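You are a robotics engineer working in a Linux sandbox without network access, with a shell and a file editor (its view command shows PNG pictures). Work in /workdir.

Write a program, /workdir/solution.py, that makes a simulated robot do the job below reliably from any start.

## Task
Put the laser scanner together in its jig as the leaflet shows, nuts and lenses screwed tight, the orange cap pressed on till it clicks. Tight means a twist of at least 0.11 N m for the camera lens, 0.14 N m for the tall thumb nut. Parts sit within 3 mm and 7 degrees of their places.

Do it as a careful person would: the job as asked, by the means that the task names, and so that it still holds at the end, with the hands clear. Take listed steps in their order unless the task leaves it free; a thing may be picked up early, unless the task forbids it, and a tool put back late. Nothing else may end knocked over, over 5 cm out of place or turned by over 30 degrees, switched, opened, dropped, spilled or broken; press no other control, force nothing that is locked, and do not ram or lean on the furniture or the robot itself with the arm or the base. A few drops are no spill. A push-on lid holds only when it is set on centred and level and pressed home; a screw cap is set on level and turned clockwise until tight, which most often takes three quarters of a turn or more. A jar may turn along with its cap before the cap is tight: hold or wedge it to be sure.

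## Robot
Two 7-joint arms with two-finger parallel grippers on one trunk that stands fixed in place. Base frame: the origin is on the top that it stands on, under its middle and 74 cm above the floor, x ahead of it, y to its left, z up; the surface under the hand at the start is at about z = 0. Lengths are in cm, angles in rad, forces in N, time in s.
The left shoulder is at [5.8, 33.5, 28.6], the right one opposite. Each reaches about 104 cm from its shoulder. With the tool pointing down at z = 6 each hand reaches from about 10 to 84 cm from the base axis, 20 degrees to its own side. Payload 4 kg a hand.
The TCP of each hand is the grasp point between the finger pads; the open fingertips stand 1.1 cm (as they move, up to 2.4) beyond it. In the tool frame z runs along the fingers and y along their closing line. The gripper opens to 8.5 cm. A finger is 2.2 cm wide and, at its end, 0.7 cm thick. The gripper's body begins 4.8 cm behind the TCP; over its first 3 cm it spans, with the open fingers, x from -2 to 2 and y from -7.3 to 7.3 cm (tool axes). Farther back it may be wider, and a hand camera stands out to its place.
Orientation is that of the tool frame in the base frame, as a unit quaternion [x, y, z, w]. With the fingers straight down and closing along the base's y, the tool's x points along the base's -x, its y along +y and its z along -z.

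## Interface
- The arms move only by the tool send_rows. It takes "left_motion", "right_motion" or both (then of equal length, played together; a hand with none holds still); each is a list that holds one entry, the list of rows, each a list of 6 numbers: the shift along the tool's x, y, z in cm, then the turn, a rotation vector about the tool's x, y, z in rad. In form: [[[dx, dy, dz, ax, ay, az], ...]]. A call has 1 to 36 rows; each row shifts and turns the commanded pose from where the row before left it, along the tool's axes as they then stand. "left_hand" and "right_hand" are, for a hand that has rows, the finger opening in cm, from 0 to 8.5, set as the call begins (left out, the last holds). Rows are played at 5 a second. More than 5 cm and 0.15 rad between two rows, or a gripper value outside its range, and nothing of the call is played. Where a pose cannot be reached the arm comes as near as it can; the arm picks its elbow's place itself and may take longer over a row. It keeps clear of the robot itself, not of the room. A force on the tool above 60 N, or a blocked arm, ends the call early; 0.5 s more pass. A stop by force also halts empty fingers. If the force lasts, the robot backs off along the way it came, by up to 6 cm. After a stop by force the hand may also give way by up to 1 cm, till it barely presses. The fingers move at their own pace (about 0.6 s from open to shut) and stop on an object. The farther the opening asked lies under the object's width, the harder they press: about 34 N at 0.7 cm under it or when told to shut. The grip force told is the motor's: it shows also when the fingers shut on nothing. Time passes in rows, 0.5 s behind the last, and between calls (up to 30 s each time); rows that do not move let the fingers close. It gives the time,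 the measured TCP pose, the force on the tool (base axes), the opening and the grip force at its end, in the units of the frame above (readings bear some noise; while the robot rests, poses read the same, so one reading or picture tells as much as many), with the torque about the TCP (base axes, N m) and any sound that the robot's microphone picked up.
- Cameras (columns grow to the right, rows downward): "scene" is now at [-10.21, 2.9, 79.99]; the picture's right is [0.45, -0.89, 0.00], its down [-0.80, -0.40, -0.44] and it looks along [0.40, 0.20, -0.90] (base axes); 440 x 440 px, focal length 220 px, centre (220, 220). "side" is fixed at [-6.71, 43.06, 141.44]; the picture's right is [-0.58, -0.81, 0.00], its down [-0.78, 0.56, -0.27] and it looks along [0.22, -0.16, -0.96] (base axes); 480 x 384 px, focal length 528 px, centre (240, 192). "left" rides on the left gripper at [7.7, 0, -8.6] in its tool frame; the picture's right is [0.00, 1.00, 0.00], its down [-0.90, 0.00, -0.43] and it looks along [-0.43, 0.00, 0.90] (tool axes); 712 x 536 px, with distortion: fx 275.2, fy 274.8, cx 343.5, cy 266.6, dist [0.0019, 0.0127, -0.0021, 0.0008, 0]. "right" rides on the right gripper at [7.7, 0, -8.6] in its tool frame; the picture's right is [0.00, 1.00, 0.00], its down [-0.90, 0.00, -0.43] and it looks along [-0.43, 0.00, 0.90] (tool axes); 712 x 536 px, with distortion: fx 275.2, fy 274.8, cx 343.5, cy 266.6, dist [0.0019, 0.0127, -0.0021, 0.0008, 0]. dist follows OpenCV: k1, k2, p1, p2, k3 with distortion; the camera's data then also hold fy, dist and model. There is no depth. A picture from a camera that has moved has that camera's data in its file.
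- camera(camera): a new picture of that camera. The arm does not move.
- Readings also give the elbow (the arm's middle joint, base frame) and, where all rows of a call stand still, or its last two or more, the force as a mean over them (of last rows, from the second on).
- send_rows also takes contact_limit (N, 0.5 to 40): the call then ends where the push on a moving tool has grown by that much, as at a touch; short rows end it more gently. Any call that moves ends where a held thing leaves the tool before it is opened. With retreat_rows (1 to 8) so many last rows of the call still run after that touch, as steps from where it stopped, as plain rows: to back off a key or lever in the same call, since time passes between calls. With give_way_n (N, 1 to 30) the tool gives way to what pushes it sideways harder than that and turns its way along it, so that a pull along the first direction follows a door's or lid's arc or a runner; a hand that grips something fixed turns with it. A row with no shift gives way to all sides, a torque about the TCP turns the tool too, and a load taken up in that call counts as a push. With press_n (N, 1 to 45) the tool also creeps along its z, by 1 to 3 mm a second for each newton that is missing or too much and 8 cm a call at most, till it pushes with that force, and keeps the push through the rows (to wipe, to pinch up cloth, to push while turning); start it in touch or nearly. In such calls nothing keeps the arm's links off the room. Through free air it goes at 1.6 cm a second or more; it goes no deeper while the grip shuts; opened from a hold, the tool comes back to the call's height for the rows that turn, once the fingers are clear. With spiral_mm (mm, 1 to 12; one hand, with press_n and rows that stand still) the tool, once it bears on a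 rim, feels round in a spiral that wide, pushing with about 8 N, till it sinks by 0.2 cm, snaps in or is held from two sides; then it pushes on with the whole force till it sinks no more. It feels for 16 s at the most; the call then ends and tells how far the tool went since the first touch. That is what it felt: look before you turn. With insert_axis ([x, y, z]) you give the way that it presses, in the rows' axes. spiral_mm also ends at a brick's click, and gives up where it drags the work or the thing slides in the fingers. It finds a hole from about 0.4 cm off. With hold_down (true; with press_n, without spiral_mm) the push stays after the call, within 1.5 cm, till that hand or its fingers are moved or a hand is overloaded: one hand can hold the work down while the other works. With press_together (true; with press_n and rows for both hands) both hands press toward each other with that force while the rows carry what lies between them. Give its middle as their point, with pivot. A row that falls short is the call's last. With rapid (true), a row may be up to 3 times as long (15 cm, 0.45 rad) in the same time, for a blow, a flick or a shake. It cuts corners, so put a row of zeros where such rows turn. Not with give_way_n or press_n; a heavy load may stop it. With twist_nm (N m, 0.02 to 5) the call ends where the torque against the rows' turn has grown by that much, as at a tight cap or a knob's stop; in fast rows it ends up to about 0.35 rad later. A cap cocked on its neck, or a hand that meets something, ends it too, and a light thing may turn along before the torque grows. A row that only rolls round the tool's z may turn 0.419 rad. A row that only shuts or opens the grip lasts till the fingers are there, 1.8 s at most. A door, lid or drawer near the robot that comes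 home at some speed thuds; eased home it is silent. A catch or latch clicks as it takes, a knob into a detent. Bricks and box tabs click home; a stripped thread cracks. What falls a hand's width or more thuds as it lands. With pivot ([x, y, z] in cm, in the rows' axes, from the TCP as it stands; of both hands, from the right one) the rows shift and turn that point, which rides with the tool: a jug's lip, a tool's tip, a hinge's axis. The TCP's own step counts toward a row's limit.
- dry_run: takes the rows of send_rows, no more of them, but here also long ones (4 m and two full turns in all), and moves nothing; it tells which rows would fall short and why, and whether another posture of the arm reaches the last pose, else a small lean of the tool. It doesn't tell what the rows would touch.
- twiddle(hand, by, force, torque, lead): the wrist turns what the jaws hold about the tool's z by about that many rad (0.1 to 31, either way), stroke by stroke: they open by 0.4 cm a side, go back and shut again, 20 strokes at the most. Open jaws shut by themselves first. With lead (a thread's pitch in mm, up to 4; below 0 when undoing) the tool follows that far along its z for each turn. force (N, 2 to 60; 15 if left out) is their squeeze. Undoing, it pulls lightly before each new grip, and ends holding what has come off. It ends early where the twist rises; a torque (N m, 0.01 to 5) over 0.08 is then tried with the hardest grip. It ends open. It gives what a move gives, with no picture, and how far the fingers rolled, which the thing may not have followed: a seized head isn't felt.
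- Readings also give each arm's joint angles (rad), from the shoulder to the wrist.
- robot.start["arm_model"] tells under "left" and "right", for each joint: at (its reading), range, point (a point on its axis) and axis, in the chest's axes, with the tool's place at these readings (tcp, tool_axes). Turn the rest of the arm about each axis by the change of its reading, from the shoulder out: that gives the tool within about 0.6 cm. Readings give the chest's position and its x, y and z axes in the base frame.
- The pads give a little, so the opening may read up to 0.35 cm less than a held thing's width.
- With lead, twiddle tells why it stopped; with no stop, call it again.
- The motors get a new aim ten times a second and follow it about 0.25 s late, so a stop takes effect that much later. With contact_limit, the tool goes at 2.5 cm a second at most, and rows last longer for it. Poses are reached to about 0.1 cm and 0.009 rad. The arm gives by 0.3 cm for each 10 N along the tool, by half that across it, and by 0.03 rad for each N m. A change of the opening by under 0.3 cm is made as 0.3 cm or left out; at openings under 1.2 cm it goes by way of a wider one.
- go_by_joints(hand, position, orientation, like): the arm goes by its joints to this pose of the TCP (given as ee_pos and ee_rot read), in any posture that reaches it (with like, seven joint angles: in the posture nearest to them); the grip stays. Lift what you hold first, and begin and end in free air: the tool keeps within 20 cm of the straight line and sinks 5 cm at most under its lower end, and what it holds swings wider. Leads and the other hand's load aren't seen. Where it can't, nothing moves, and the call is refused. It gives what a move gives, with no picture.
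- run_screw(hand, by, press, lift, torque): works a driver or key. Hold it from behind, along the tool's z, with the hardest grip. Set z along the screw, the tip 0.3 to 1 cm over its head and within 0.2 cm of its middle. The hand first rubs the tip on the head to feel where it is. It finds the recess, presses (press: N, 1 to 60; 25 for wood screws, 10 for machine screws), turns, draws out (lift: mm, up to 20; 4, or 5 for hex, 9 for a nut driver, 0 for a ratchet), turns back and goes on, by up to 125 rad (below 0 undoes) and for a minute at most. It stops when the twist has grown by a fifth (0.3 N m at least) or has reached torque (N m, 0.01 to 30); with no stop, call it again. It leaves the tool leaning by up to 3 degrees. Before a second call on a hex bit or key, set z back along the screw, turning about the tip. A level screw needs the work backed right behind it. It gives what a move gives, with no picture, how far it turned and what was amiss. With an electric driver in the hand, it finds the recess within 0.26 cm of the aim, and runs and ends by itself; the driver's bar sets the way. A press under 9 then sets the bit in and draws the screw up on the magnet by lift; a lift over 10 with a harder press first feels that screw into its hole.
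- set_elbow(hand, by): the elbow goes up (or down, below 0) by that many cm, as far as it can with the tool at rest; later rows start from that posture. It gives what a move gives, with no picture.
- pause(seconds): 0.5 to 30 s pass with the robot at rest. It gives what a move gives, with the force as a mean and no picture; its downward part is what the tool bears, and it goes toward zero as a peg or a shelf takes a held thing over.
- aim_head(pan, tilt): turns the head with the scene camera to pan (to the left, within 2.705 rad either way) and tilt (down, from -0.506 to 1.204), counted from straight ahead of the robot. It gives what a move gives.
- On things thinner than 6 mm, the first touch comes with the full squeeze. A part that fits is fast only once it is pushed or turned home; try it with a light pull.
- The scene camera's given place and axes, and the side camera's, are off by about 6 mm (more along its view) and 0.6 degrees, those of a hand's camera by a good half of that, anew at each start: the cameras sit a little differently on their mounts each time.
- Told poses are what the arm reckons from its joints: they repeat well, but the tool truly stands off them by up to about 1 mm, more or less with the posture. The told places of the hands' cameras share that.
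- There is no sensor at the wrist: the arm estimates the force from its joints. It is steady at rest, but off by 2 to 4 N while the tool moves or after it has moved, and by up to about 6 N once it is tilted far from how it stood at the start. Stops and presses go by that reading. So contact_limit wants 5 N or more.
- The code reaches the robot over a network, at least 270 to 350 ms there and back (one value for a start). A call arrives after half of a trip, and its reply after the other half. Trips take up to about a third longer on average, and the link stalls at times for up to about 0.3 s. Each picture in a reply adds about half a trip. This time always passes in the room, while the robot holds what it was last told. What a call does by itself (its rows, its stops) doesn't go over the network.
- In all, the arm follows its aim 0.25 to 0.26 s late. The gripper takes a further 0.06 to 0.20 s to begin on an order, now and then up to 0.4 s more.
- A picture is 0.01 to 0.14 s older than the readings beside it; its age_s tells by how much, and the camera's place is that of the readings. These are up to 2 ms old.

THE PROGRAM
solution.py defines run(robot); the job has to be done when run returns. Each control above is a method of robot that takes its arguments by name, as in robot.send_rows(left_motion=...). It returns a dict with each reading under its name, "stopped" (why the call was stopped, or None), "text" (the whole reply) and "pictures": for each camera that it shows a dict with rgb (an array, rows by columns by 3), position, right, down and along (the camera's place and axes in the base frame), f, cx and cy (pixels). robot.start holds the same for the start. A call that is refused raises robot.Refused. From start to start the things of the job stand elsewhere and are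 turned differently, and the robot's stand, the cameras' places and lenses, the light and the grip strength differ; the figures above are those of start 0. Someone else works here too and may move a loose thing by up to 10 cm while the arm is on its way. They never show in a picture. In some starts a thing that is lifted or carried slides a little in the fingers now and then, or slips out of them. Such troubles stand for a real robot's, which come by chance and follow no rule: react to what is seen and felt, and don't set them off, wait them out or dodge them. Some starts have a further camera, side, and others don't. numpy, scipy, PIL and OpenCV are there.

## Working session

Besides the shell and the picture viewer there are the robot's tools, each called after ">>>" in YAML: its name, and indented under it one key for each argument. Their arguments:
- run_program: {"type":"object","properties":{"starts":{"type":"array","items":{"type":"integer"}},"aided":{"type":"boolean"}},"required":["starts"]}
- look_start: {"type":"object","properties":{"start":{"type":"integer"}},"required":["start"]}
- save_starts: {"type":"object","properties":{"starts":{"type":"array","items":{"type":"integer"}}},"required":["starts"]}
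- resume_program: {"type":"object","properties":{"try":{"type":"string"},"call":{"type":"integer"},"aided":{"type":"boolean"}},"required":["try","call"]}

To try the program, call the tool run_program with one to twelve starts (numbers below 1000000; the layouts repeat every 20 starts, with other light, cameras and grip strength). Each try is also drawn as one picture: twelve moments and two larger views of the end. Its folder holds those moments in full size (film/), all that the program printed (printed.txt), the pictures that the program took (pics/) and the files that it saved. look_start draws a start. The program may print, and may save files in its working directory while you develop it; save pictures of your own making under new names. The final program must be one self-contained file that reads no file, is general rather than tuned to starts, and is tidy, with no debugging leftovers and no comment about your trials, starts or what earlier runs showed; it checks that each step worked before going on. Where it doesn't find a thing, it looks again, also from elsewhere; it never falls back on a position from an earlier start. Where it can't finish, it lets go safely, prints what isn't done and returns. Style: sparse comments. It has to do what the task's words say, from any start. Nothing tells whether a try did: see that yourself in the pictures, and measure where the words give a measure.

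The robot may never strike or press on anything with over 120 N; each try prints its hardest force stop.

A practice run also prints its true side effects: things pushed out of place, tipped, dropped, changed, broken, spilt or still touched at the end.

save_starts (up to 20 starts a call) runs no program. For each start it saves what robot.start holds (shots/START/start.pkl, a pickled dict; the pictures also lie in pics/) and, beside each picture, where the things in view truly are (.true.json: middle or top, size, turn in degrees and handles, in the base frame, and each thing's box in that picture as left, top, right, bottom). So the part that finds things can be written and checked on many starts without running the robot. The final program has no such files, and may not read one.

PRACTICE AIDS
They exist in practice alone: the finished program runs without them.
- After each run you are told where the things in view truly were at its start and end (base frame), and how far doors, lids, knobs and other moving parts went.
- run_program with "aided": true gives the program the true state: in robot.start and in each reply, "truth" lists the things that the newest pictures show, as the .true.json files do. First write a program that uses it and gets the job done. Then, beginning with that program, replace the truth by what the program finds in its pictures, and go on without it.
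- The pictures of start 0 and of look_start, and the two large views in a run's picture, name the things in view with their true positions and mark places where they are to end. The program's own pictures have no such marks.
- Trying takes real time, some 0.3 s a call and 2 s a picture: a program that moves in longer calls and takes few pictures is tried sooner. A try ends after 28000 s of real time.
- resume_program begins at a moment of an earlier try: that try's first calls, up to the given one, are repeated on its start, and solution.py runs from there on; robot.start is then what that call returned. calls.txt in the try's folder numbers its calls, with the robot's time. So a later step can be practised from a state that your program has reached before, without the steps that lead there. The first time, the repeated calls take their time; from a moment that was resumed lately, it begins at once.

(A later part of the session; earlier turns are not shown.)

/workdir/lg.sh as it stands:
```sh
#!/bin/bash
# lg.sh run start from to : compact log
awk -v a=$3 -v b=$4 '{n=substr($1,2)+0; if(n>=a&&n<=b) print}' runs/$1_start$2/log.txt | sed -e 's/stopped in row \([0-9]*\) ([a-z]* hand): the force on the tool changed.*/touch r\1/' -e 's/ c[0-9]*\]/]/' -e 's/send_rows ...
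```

```bash
cd /workdir && for s in 4 11 18; do echo "## $s"; grep -E "twiddle|screw|doesn" runs/014_start$s/log.txt | sed -e 's/ t[0-9]* c[0-9]*\]/]/' -e 's/  */ /g' -e "s/{'by': \([0-9]*\).*} p/by \1 p/" -e 's/STOP the twist[a-z ]*fingers/TIGHT/' -e 's/| stopped.*//' -e 's/F \[[^]]*\]//' -e 's/. twiddle//'| cut -c1-130 | head -34; done; grep -h -i -E "screw|nut|lens|thread|crack|twist" runs/010_start18/log.txt runs/011_start18/log.txt runs/012_start18/log.txt | cut -c1-220 | head -5
```

```text
## 4
[288] screw
[289]  left by 3 p [31.06 17.89 9.39]  w 3.28 g 0.0 fingers rolled: 3.002 | strokes: 2
[291]  left by 13 p [30.86 17.86 9.26]  w 3.28 g 0.0 fingers rolled: 13.003 | strokes: 6
[293]  left by 13 p [30.94 17.89 8.89]  w 3.28 g 0.0 fingers rolled: 13.003 | strokes: 5
[295]  left by 13 p [30.88 17.86 8.96]  w 3.36 g 0.1 TIGHT rolled: 8.901 | strokes: 5 
[297]  left by 13 p [30.9 17.88 8.94]  w 3.24 g 0.1 TIGHT rolled: 0.017 | strokes: 2 
[327] screw
[328]  left by 3 p [30.9 23.97 9.29]  w 3.24 g 0.1 fingers rolled: 3.002 | strokes: 2
[330]  left by 13 p [30.82 24.15 9.3 ]  w 3.24 g 0.2 fingers rolled: 13.003 | strokes: 5
[332]  left by 13 p [30.89 24.07 9.05]  w 3.24 g 0.0 fingers rolled: 13.003 | strokes: 5
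[334]  left by 13 p [30.88 24.09 9.03]  w 3.24 g 0.1 TIGHT rolled: 9.093 | strokes: 6 
[336]  left by 13 p [30.93 24.16 9.13]  w 3.24 g 0.0 TIGHT rolled: 5.131 | strokes: 8 
[338]  left by 13 p [30.87 24. 9.04]  w 3.24 g 0.1 TIGHT rolled: 2.845 | strokes: 4 
[340]  left by 13 p [30.89 24.09 9. ]  w 3.24 g 0.0 TIGHT rolled: 2.845 | strokes: 4 
[342]  left by 13 p [30.79 24.04 8.92]  w 3.24 g 0.0 TIGHT rolled: 0.384 | strokes: 2 
[532] screw
[533]  left by 3 p [30.82 13.67 10.09]  w 4.12 g 0.1 fingers rolled: 3.002 | strokes: 2
[535]  left by 13 p [30.92 13.86 10. ]  w 4.12 g 0.1 fingers rolled: 13.003 | strokes: 5
[537]  left by 13 p [30.96 13.83 9.85]  w 4.04 g 0.1 TIGHT rolled: 2.635 | strokes: 3 
[539]  left by 13 p [30.9 13.73 9.98]  w 4.16 g 0.1 TIGHT rolled: 0.035 | strokes: 2 
[610] screw
[611]  left by 3 p [31.23 28.1 10.06]  w 4.16 g 0.0 fingers rolled: 3.002 | strokes: 2
[613]  left by 13 p [30.91 28.19 10.1 ]  w 4.16 g 0.1 fingers rolled: 13.003 | strokes: 6
[615]  left by 13 p [30.94 28.21 9.93]  w 4.12 g 0.1 TIGHT rolled: 2.915 | strokes: 3 
[617]  left by 13 p [30.98 28.17 9.94]  w 4.04 g 0.1 TIGHT rolled: 0.035 | strokes: 2 
## 11
[308] screw
[309]  right by 3 p [30.92 3.53 8.96]  w 3.24 g 0.0 fingers rolled: 3.002 | strokes: 2
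[311]  right by 13 p [30.91 3.4 9.27]  w 3.24 g 0.0 fingers rolled: 13.003 | strokes: 5
[313]  right by 13 p [30.92 3.39 9.08]  w 3.24 g 0.1 fingers rolled: 13.003 | strokes: 5
[315]  right by 13 p [30.9 3.45 8.87]  w 3.24 g 0.3 TIGHT rolled: 8.831 | strokes: 5 
[317]  right by 13 p [30.89 3.45 8.96]  w 3.24 g 0.1 TIGHT rolled: 0.035 | strokes: 2 
[353] screw
[354]  left by 3 p [24.8 4.59 9.41]  w 3.24 g 0.1 fingers rolled: 3.002 | strokes: 3
[356]  left by 13 p [24.78 4.54 9.43]  w 3.24 g 0.1 fingers rolled: 13.003 | strokes: 6
[358]  left by 13 p [24.75 4.62 9.12]  w 3.24 g 0.1 fingers rolled: 13.003 | strokes: 5
[360]  left by 13 p [24.82 4.59 9.01]  w 3.24 g 0.1 TIGHT rolled: 9.18 | strokes: 5 
[362]  left by 13 p [24.88 4.56 8.99]  w 3.24 g 0.0 TIGHT rolled: 0.035 | strokes: 2 
## 18
[302] screw
[303]  right by 3 p [39.28 8.9 9.02]  w 3.26 g 0.1 fingers rolled: 3.002 | strokes: 2
[305]  right by 13 p [39.26 8.72 9.16]  w 3.26 g 0.1 fingers rolled: 13.003 | strokes: 5
[307]  right by 13 p [39.17 8.74 9.06]  w 3.26 g 0.1 fingers rolled: 13.003 | strokes: 6
[309]  right by 13 p [39.15 8.68 8.8 ]  w 3.37 g 0.1 TIGHT rolled: 9.303 | strokes: 6 
[311]  right by 13 p [39.14 8.7 8.8 ]  w 3.26 g 0.0 TIGHT rolled: 0.035 | strokes: 2 
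[362] screw
[363]  left by 3 p [33.05 9.18 9.25]  w 3.26 g 0.0 fingers rolled: 3.002 | strokes: 2
[365]  left by 13 p [32.94 9.27 9.4 ]  w 3.26 g 0.0 fingers rolled: 13.003 | strokes: 6
[367]  left by 13 p [33. 9.33 9.19]  w 3.26 g 0.1 fingers rolled: 13.003 | strokes: 6
[369]  left by 13 p [32.94 9.29 9.07]  w 3.37 g 0.0 TIGHT rolled: 8.954 | strokes: 6 
[371]  left by 13 p [32.95 9.27 9.05]  w 3.23 g 0.1 TIGHT rolled: 0.017 | strokes: 2 
== nut [ 46.9  -29.1    4.54] [39.19  8.73  8.79]
   truth nut [39.1  8.8  8.4] -9.0 0 [7.2, 9.5] [3.01 0.06 6.9 ]
   truth nut [39.1  8.7  6.9] -9.0 0 [5.8, 8.1] [ 3.01 -0.04  5.4 ]
   truth nut [39.1  8.7  6.8] -61.0 0 [5.7, 8.0] [ 3.01 -0.04  5.3 ]
   truth nut [39.1  8.7  6.8] -112.0 0 [5.7, 8.0] [ 3.01 -0.04  5.3 ]
```

```bash
cd /workdir && for k in shell card battery laser camera cover nut ring cap lens; do echo -n "$k: "; grep -h "fit review" runs/014_start*/log.txt | grep "deg $k" | sed -e 's/.*fit review \([0-9.]*\) .*moved \[\([^]]*\)\] \([0-9.]*\)deg.*/\1(\3)/' | tr '\n' ' '; echo; done; echo; for k in shell card battery laser camera cover nut ring cap lens; do echo -n "$k: "; grep -h "fit pick" runs/014_start*/log.txt | grep "deg $k" | sed -e 's/.*fit pick \([0-9.]*\) .*moved \[\([^]]*\)\] \([0-9.]*\)deg.*/\1/' | tr '\n' ' '; echo; done; ./lg.sh 014 1 258 290; ./lg.sh 014 18 200 226 | grep -v "^\S* \S* \. "; ./lg.sh 014 7 335 350| grep -v "^\S* \S* \. "
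```

```text
shell: 0.67(0.2) 0.61(0.5) 0.76(0.4) 0.86(0.4) 0.69(0.6) 0.77(0.4) 0.66(0.3) 0.65(0.2) 0.66(0.2) 
card: 0.00(0.8) 0.00(0.4) 0.00(0.7) 0.00(1.9) 0.00(0.6) 0.00(0.5) 0.00(0.5) 0.00(1.1) 0.00(0.5) 
battery: 0.00(9.1) 0.17(2.3) 0.00(9.8) 0.00(1.8) 0.00(1.6) 0.00(5.2) 0.08(1.2) 0.17(0.5) 0.00(0.8) 
laser: 0.17(4.7) 0.33(1.5) 0.32(2.9) 0.36(1.6) 0.39(3.6) 0.38(3.5) 0.30(3.9) 0.30(0.8) 0.35(1.2) 
camera: 0.00(1.0) 0.10(0.9) 0.00(0.9) 0.00(1.2) 0.00(0.4) 0.00(1.0) 0.00(1.6) 0.00(1.1) 0.19(1.2) 0.15(0.5) 0.00(1.5) 0.00(2.2) 
cover: 0.00(0.2) 0.00(0.4) 0.00(0.5) 0.00(0.3) 0.00(0.1) 
nut: 0.00(2.1) 0.00(2.1) 0.00(0.9) 0.00(1.2) 0.00(2.7) 0.00(2.1) 
ring: 0.75(1.7) 0.75(1.6) 0.69(0.8) 0.64(0.6) 0.75(1.2) 0.76(0.5) 
cap: 0.72(1.6) 
lens: 0.37(1.8) 0.38(1.9) 

shell: 0.65 0.60 0.68 0.75 0.74 0.71 0.52 0.69 0.72 0.71 0.66 0.65 0.60 
card: 0.38 0.36 0.36 0.41 0.38 0.40 0.39 0.69 0.39 
battery: 0.46 0.46 0.44 0.61 0.48 0.44 0.49 0.58 0.51 0.42 0.39 0.49 
laser: 0.41 0.35 0.30 0.18 0.37 0.38 0.31 0.35 0.34 0.35 0.36 0.37 0.31 
camera: 0.36 0.26 0.38 0.45 0.00 0.52 0.27 0.41 0.35 0.42 0.43 0.00 0.45 0.46 0.31 0.34 0.28 0.28 0.15 0.45 0.41 
cover: 0.70 0.80 0.81 0.68 0.75 
nut: 0.34 0.43 0.45 0.38 0.43 0.40 0.44 0.47 0.33 0.33 0.10 0.27 
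ring: 0.63 0.53 0.61 0.62 0.52 0.49 0.52 
cap: 0.19 0.21 0.39 0.54 0.49 0.41 0.49 0.46 0.31 0.38 0.53 
lens: 0.36 0.20 0.35 
[269 t577] find [camera, lens, nut] pics [66, 67, 68]
[269 t577] 0.65 camera [37.29 -15.77 2.55] tilt 30 | true tilt 32 err [-0.11 -0.17 0.05] dyaw -0.2
[269 t577] plan left w3.0 play 1.4 cost 1.9 lean 30 hold [-0. -0. 1.57] seat
[269 t577] pick
[270 t581] . left {left_hand: 4.4} p [37.3 -20.04 10.96] F [-1.1 0.9 0.5] w 4.49 g 0.0 
[272 t584] fit pick 0.00 pics [69] moved [-0.09 0.01 -0.01] 0.3deg camera [37.2 -15.76 2.55] tilt 30 | true tilt 0 err [2. 6.34 0.45] dyaw 6.1
[272 t584] !!! SETBACK Setback the camera is no longer there @ [assemble, attempt, pick]
[272 t584] === attempt Step(name=camera, x=7.2, y=0, foot=0.4, entry=0.95, host=shell)
[272 t584] plan left w3.0 play 1.4 cost 1.8 lean 30 hold [-0. -0. 1.57] seat
[273 t586] . left {left_hand: 8.5} p [35.69 -19.2 9.12] F [-0.1 0.2 0.4] w 8.47 g 0.0 
[279 t595] find [camera, lens, nut] pics [70, 71, 72]
[279 t595] find [camera] pics [70, 71, 72]
[279 t595] 0.52 camera [35.1 -22.27 2.14] tilt 2 | true tilt 0 err [-0.1 -0.17 0.04] dyaw 0.2
[279 t595] plan left w3.0 play 1.4 cost 1.4 lean 2 hold [-0. -0. 1.57] seat
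[285 t605] find [camera, lens, nut] pics [73, 74, 75]
[285 t605] 0.63 camera [35.08 -22.25 2.1 ] tilt 0 | true tilt 0 err [-0.12 -0.15 0. ] dyaw 0.1
[285 t605] plan left w3.0 play 1.4 cost 1.4 lean 0 hold [-0. -0. 1.57] seat
[285 t605] pick
[286 t609] . left {left_hand: 4.4} p [35.11 -26.58 10.49] F [0.4 1.2 1.7] w 4.49 g 0.1 
[288 t612] fit pick 0.52 pics [76] moved [0.02 -0.01 0.02] 1.4deg camera [35.1 -22.25 2.12] tilt 1 | true tilt 0 err [-0.1 -0.15 0.02] dyaw -0.3
[290 t616] . left {contact_limit: 8} p [35.09 -22.08 3.8 ] F [0.5 0.9 0.1] w 4.49 g 0.0 
[201 t428] align dz -0.00 moved [0.09 0.03] jig [36.01 8.83 1.23] tilt 0 | true tilt 0 err [-0.09 -0.17 0.03] dyaw 0.2
[201 t428] fit review 0.00 pics [54, 55, 56] moved [-0. -0.02 0.01] 1.0deg camera [43.16 8.18 4.01] tilt 0 | true tilt 0 err [-0.14 -0.22 0.01] dyaw 0.2
[201 t428] !!! REVIEW WRONG camera
[201 t428] === attempt Step(name=camera, x=-7.2, y=0, foot=0.4, entry=0.95, host=shell)
[201 t428] plan right w3.0 play 1.4 cost 1.8 lean 0 hold [-0. -0. 1.57] seat
[210 t446] find [camera, lens, nut] pics [57, 58, 59]
[210 t446] 0.56 camera [41.47 -30.45 2.89] tilt 0 | true tilt 0 err [-0.13 -0.15 -0.01] dyaw 0.1
[210 t446] plan right w3.0 play 1.4 cost 1.4 lean 0 hold [-0. -0. 1.57] seat
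[210 t446] pick
[213 t453] fit pick 0.00 pics [60] moved [0.06 -0.01 -0. ] 0.4deg camera [41.53 -30.46 2.88] tilt 0 | true tilt 0 err [-0.07 -3.16 -0.02] dyaw 7.8
[213 t453] !!! SETBACK Setback the camera is no longer there @ [assemble, attempt, pick]
[213 t453] === attempt Step(name=camera, x=-7.2, y=0, foot=0.4, entry=0.95, host=shell)
[213 t453] plan right w3.0 play 1.4 cost 1.5 lean 0 hold [-0. -0. 1.57] seat
[220 t463] find [camera, lens, nut] pics [61, 62, 63]
[220 t463] 0.52 camera [41.44 -27.4 2.89] tilt 0 | true tilt 0 err [-0.16 -0.1 -0.01] dyaw -0.1
[220 t463] plan right w3.0 play 1.4 cost 1.5 lean 0 hold [-0. -0. 1.57] seat
[220 t463] pick
[223 t469] fit pick 0.45 pics [64] moved [-0.05 0.01 0.01] 1.2deg camera [41.39 -27.39 2.9 ] tilt 1 | true tilt 0 err [-0.21 -0.09 0. ] dyaw 0.2
[341 t1264] find [nut, lens] pics [78, 79, 80]
[341 t1264] 0.34 nut [27.84 -5.17 1.94] tilt 0 | true tilt 0 err [-0.16 0.23 -0.06]
[341 t1264] plan right w2.2 play 1.4 cost 2.2 lean 0 hold [0. -0. 2.75] seat
[341 t1264] pick
[344 t1269] fit pick 0.10 pics [81] moved [-0.04 -0.01 -0.01] 0.2deg nut [27.79 -5.19 1.94] tilt 0 | true tilt 0 err [-0.21 0.21 -0.06]
[344 t1269] !!! SETBACK Setback the nut is no longer there @ [assemble, attempt, pick]
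[344 t1269] === attempt Step(name=nut, x=3.1, y=0, foot=3.6, entry=1.4, host=shell)
[344 t1269] plan right w2.2 play 1.4 cost 2.2 lean 0 hold [0. -0. 2.75] seat
```

```bash
cd /workdir && ./lg.sh 014 4 352 392; echo; ./lg.sh 014 11 432 470; ./lg.sh 014 7 362 364;  ./lg.sh 014 18 508 516
```

```text
[353 t1157] align dz -0.05 moved [0.02 0.03] jig [30.92 20.88 1.21] tilt 0 | true tilt 0 err [0.02 -0.12 0.01] dyaw -0.2
[353 t1157] fit review 0.00 pics [86, 87, 88] moved [-0.04 0.04 -0.09] 2.1deg nut [30.9 24.01 6.16] tilt 2 | true tilt 0 err [0. -0.09 -0.04]
[353 t1157] !!! REVIEW WRONG nut
[353 t1157] === attempt Step(name=ring, x=7.2, y=0, foot=3.6, entry=1.0, host=camera)
[353 t1157] plan left w4.2 play 1.4 cost 3.5 lean 15 hold [-0. -0. 2.] seat
[359 t1169] find [ring] pics [89, 90, 91]
[359 t1169] 0.71 ring [17.42 -5.4 1.02] tilt 16 | true tilt 15 err [0.02 -0.1 0.02]
[359 t1169] plan left w4.2 play 1.4 cost 3.4 lean 9 hold [0.28 -0. 2. ] seat
[359 t1169] pick
[360 t1172] . left {left_hand: 5.6} p [14.39 -8.44 9.38] F [0.8 -1.4 0.5] w 5.64 g 0.1 
[362 t1180] fit pick 0.52 pics [92] moved [-0.06 -0.01 -0.05] 0.0deg ring [17.37 -5.41 0.97] tilt 16 | true tilt 15 err [-0.03 -0.11 -0.03]
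[364 t1184] . left {contact_limit: 8} p [16.79 -5.28 2.93] F [0.2 -2.1 4.6] w 5.64 g 0.0 
[365 t1186] . left {left_hand: 0.0} p [16.8 -5.28 2.95] F [1.1 -3.3 3.8] w 0.0 g 24.0 
[366 t1187] . left {left_hand: 5.6} p [16.83 -5.27 2.95] F [0.4 -2.7 1.9] w 5.6 g 0.0 
[367 t1189] !!! SETBACK Setback the fingers missed the ring @ [assemble, attempt, pick]
[367 t1189] === attempt Step(name=ring, x=7.2, y=0, foot=3.6, entry=1.0, host=camera)
[367 t1189] plan left w4.2 play 1.4 cost 3.5 lean 16 hold [-0. -0. 2.] seat
[368 t1191] . left {left_hand: 8.5} p [15.88 -5.43 8.86] F [0.2 -2.8 0.7] w 8.52 g 0.0 
[374 t1199] find [ring] pics [93, 94, 95]
[374 t1199] find [ring] pics [93, 94, 95]
[374 t1199] 0.67 ring [12.87 -1.1 0.45] tilt 0 | true tilt 0 err [-0.03 -0.1 -0.05]
[374 t1199] plan left w4.2 play 1.4 cost 3.0 lean 0 hold [-0. -0. 2.] seat
[383 t1214] find [ring] pics [96, 97, 98]
[383 t1214] 0.67 ring [12.89 -1.12 0.45] tilt 0 | true tilt 0 err [-0.01 -0.12 -0.05]
[383 t1214] plan left w4.2 play 1.4 cost 2.9 lean 0 hold [-0. -0. 2.] seat
[383 t1214] pick
[384 t1216] . left {left_hand: 5.6} p [17.13 -1.11 8.88] F [0.8 -1.6 2.8] w 5.6 g 0.1 
[386 t1220] fit pick 0.49 pics [99] moved [-0.06 0.02 -0.03] 0.0deg ring [12.83 -1.1 0.42] tilt 0 | true tilt 0 err [-0.07 -0.1 -0.08]
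[388 t1224] . left {contact_limit: 8} p [12.78 -0.97 2.5 ] F [-0.8 -0.1 3.4] w 5.6 g 0.0 
[389 t1225] . left {left_hand: 0.0} p [12.77 -0.97 2.52] F [-1. -0.9 2.5] w 4.16 g 32.7 
[390 t1227] insert

[435 t1254] align dz -0.04 moved [-0. -0.02] jig [27.84 4.03 1.2 ] tilt 0 | true tilt 0 err [0.04 0.03 0. ] dyaw -0.3
[435 t1254] fit review 0.75 pics [106, 107, 108] moved [-0. 0.08 -0. ] 1.6deg ring [20.81 5.34 5.55] tilt 2 | true tilt 0 err [0.01 0.04 -0.05]
[435 t1254] === attempt Step(name=cap, x=0, y=0, foot=3.7, entry=0.9, host=laser)
[435 t1254] plan right w2.1 play 1.4 cost 6.1 lean 30 hold [-0. -0. 2.44] table [41.46 -47.81 2.27] lean 60
[442 t1272] find [cap] pics [109, 110, 111]
[442 t1272] 0.49 cap [28.37 -41.86 0.71] tilt 180 | true tilt 180 err [-0.03 0.04 0.01]
[442 t1272] plan right w2.1 play 1.4 cost 6.1 lean 30 hold [-0. -0. 2.44] table [38.68 -53.75 2.27] lean 60
[442 t1272] pick
[443 t1276] . right {right_hand: 3.5} p [35.66 -44.88 14.22] F [1.2 -2.9 0.1] w 3.52 g 0.0 
[445 t1278] fit pick 0.19 pics [112] moved [-0.03 0. -0.01] 0.2deg cap [28.34 -41.86 0.7 ] tilt 180 | true tilt 180 err [-0.06 0.04 0. ]
[447 t1282] . right {contact_limit: 8} p [29.13 -41.01 2.71] F [2. -3.1 -1.2] w 3.52 g 0.1 
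[448 t1284] . right {right_hand: 0.0} p [29.13 -41. 2.71] F [1.9 -3. -1.1] w 0.0 g 30.8 
[449 t1286] . right {right_hand: 3.5} p [29.12 -41. 2.71] F [2. -3.1 -1.2] w 3.48 g 0.0 
[450 t1287] !!! SETBACK Setback the fingers missed the cap @ [assemble, attempt, pick]
[450 t1287] === attempt Step(name=cap, x=0, y=0, foot=3.7, entry=0.9, host=laser)
[450 t1287] plan right w2.1 play 1.4 cost 6.1 lean 30 hold [-0. -0. 2.44] table [40.26 -57.91 2.27] lean 60
[451 t1289] . right {right_hand: 8.5} p [31.01 -38.65 7.91] F [1.7 -3.5 -1. ] w 8.52 g 0.1 
[457 t1301] find [cap] pics [113, 114, 115]
[457 t1301] find [cap] pics [113, 114, 115]
[457 t1301] 0.40 cap [18.71 -42.81 0.72] tilt 173 | true tilt 180 err [-0.09 0.09 0.02]
[457 t1301] plan right w2.1 play 1.4 cost 6.6 lean 37 hold [-0. -0. 2.44] table [38.79 -55.62 2.27] lean 60
[463 t1311] find [cap] pics [116, 117, 118]
[463 t1311] 0.41 cap [18.71 -42.81 0.73] tilt 175 | true tilt 180 err [-0.09 0.09 0.03]
[463 t1311] plan right w2.1 play 1.4 cost 6.4 lean 35 hold [-0. -0. 2.44] table [41.66 -50.47 2.27] lean 60
[463 t1311] pick
[464 t1314] . right {right_hand: 3.5} p [29.34 -47.26 11.23] F [1.4 -3.9 -0.1] w 3.48 g 0.1 
[466 t1315] fit pick 0.21 pics [119] moved [-0.11 0.06 0.01] 0.5deg cap [18.61 -42.75 0.73] tilt 174 | true tilt 180 err [-0.19 0.15 0.03]
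[468 t1320] . right {contact_limit: 8} p [19.92 -43.23 2.63] F [2.4 -4.6 -0.7] w 3.48 g 0.1 
[469 t1321] . right {right_hand: 0.0} p [19.96 -43.24 2.65] F [2.6 -4.6 -0.6] w 2.08 g 40.4 
[470 t1323] set_down
[362 t1296] held merit 0.09 moved [0.06 0.01 0.03] [0.02 -0.99 0. ] nut [20.33 16.94 8.97] tilt 1 | true tilt 2 err [0.03 0.14 -0.03] err [-0.06 0.05 0.05]
[362 t1296] align dz -0.05 moved [-0.05 -0.03] jig [23.28 17.59 1.2 ] tilt 0 | true tilt 0 err [-0.12 0.29 -0. ] dyaw 0.1
[363 t1298] . right {} p [20.31 16.7 11.2 ] F [-1.9 -4.1 9.4] w 2.13 g 30.1 
[363 t1298] !!! SETBACK Setback the right arm fell short: @ [assemble, attempt, insert, lower, move]
[363 t1298] put_aside
[363 t1298] set_down
[509 t1383] . left {contact_limit: 5} p [36.04 9.07 8.28] F [-0.4 -1.3 -4.8] w 2.07 g 30.4 STOP touch r9
[509 t1383] lower stopped 0.17 above
[510 t1385] . left {press_n: 13} p [36.08 9.02 8.13] F [-0.7 1. 7.5] w 2.07 g 30.3 
[511 t1387] . left {left_hand: 2.9000000000000004} p [36.09 9.02 8.27] F [0.6 -1. 0.7] w 2.96 g 0.0 
[512 t1389] click
[513 t1390] . left {left_hand: 0.0} p [35.87 9.09 13.69] F [0.3 0.5 -1.3] w 0.0 g 24.4 
[514 t1392] !!! SETBACK Setback the left arm fell short: @ [assemble, attempt, click, lower, move]
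[514 t1392] === attempt Step(name=cap, x=0, y=0, foot=3.7, entry=0.9, host=laser)
[514 t1392] survey
[515 t1394] . left {left_hand: 8.5} p [35.98 9.1 9.91] F [-0.5 -1.7 1.7] w 8.53 g 0.1 
```

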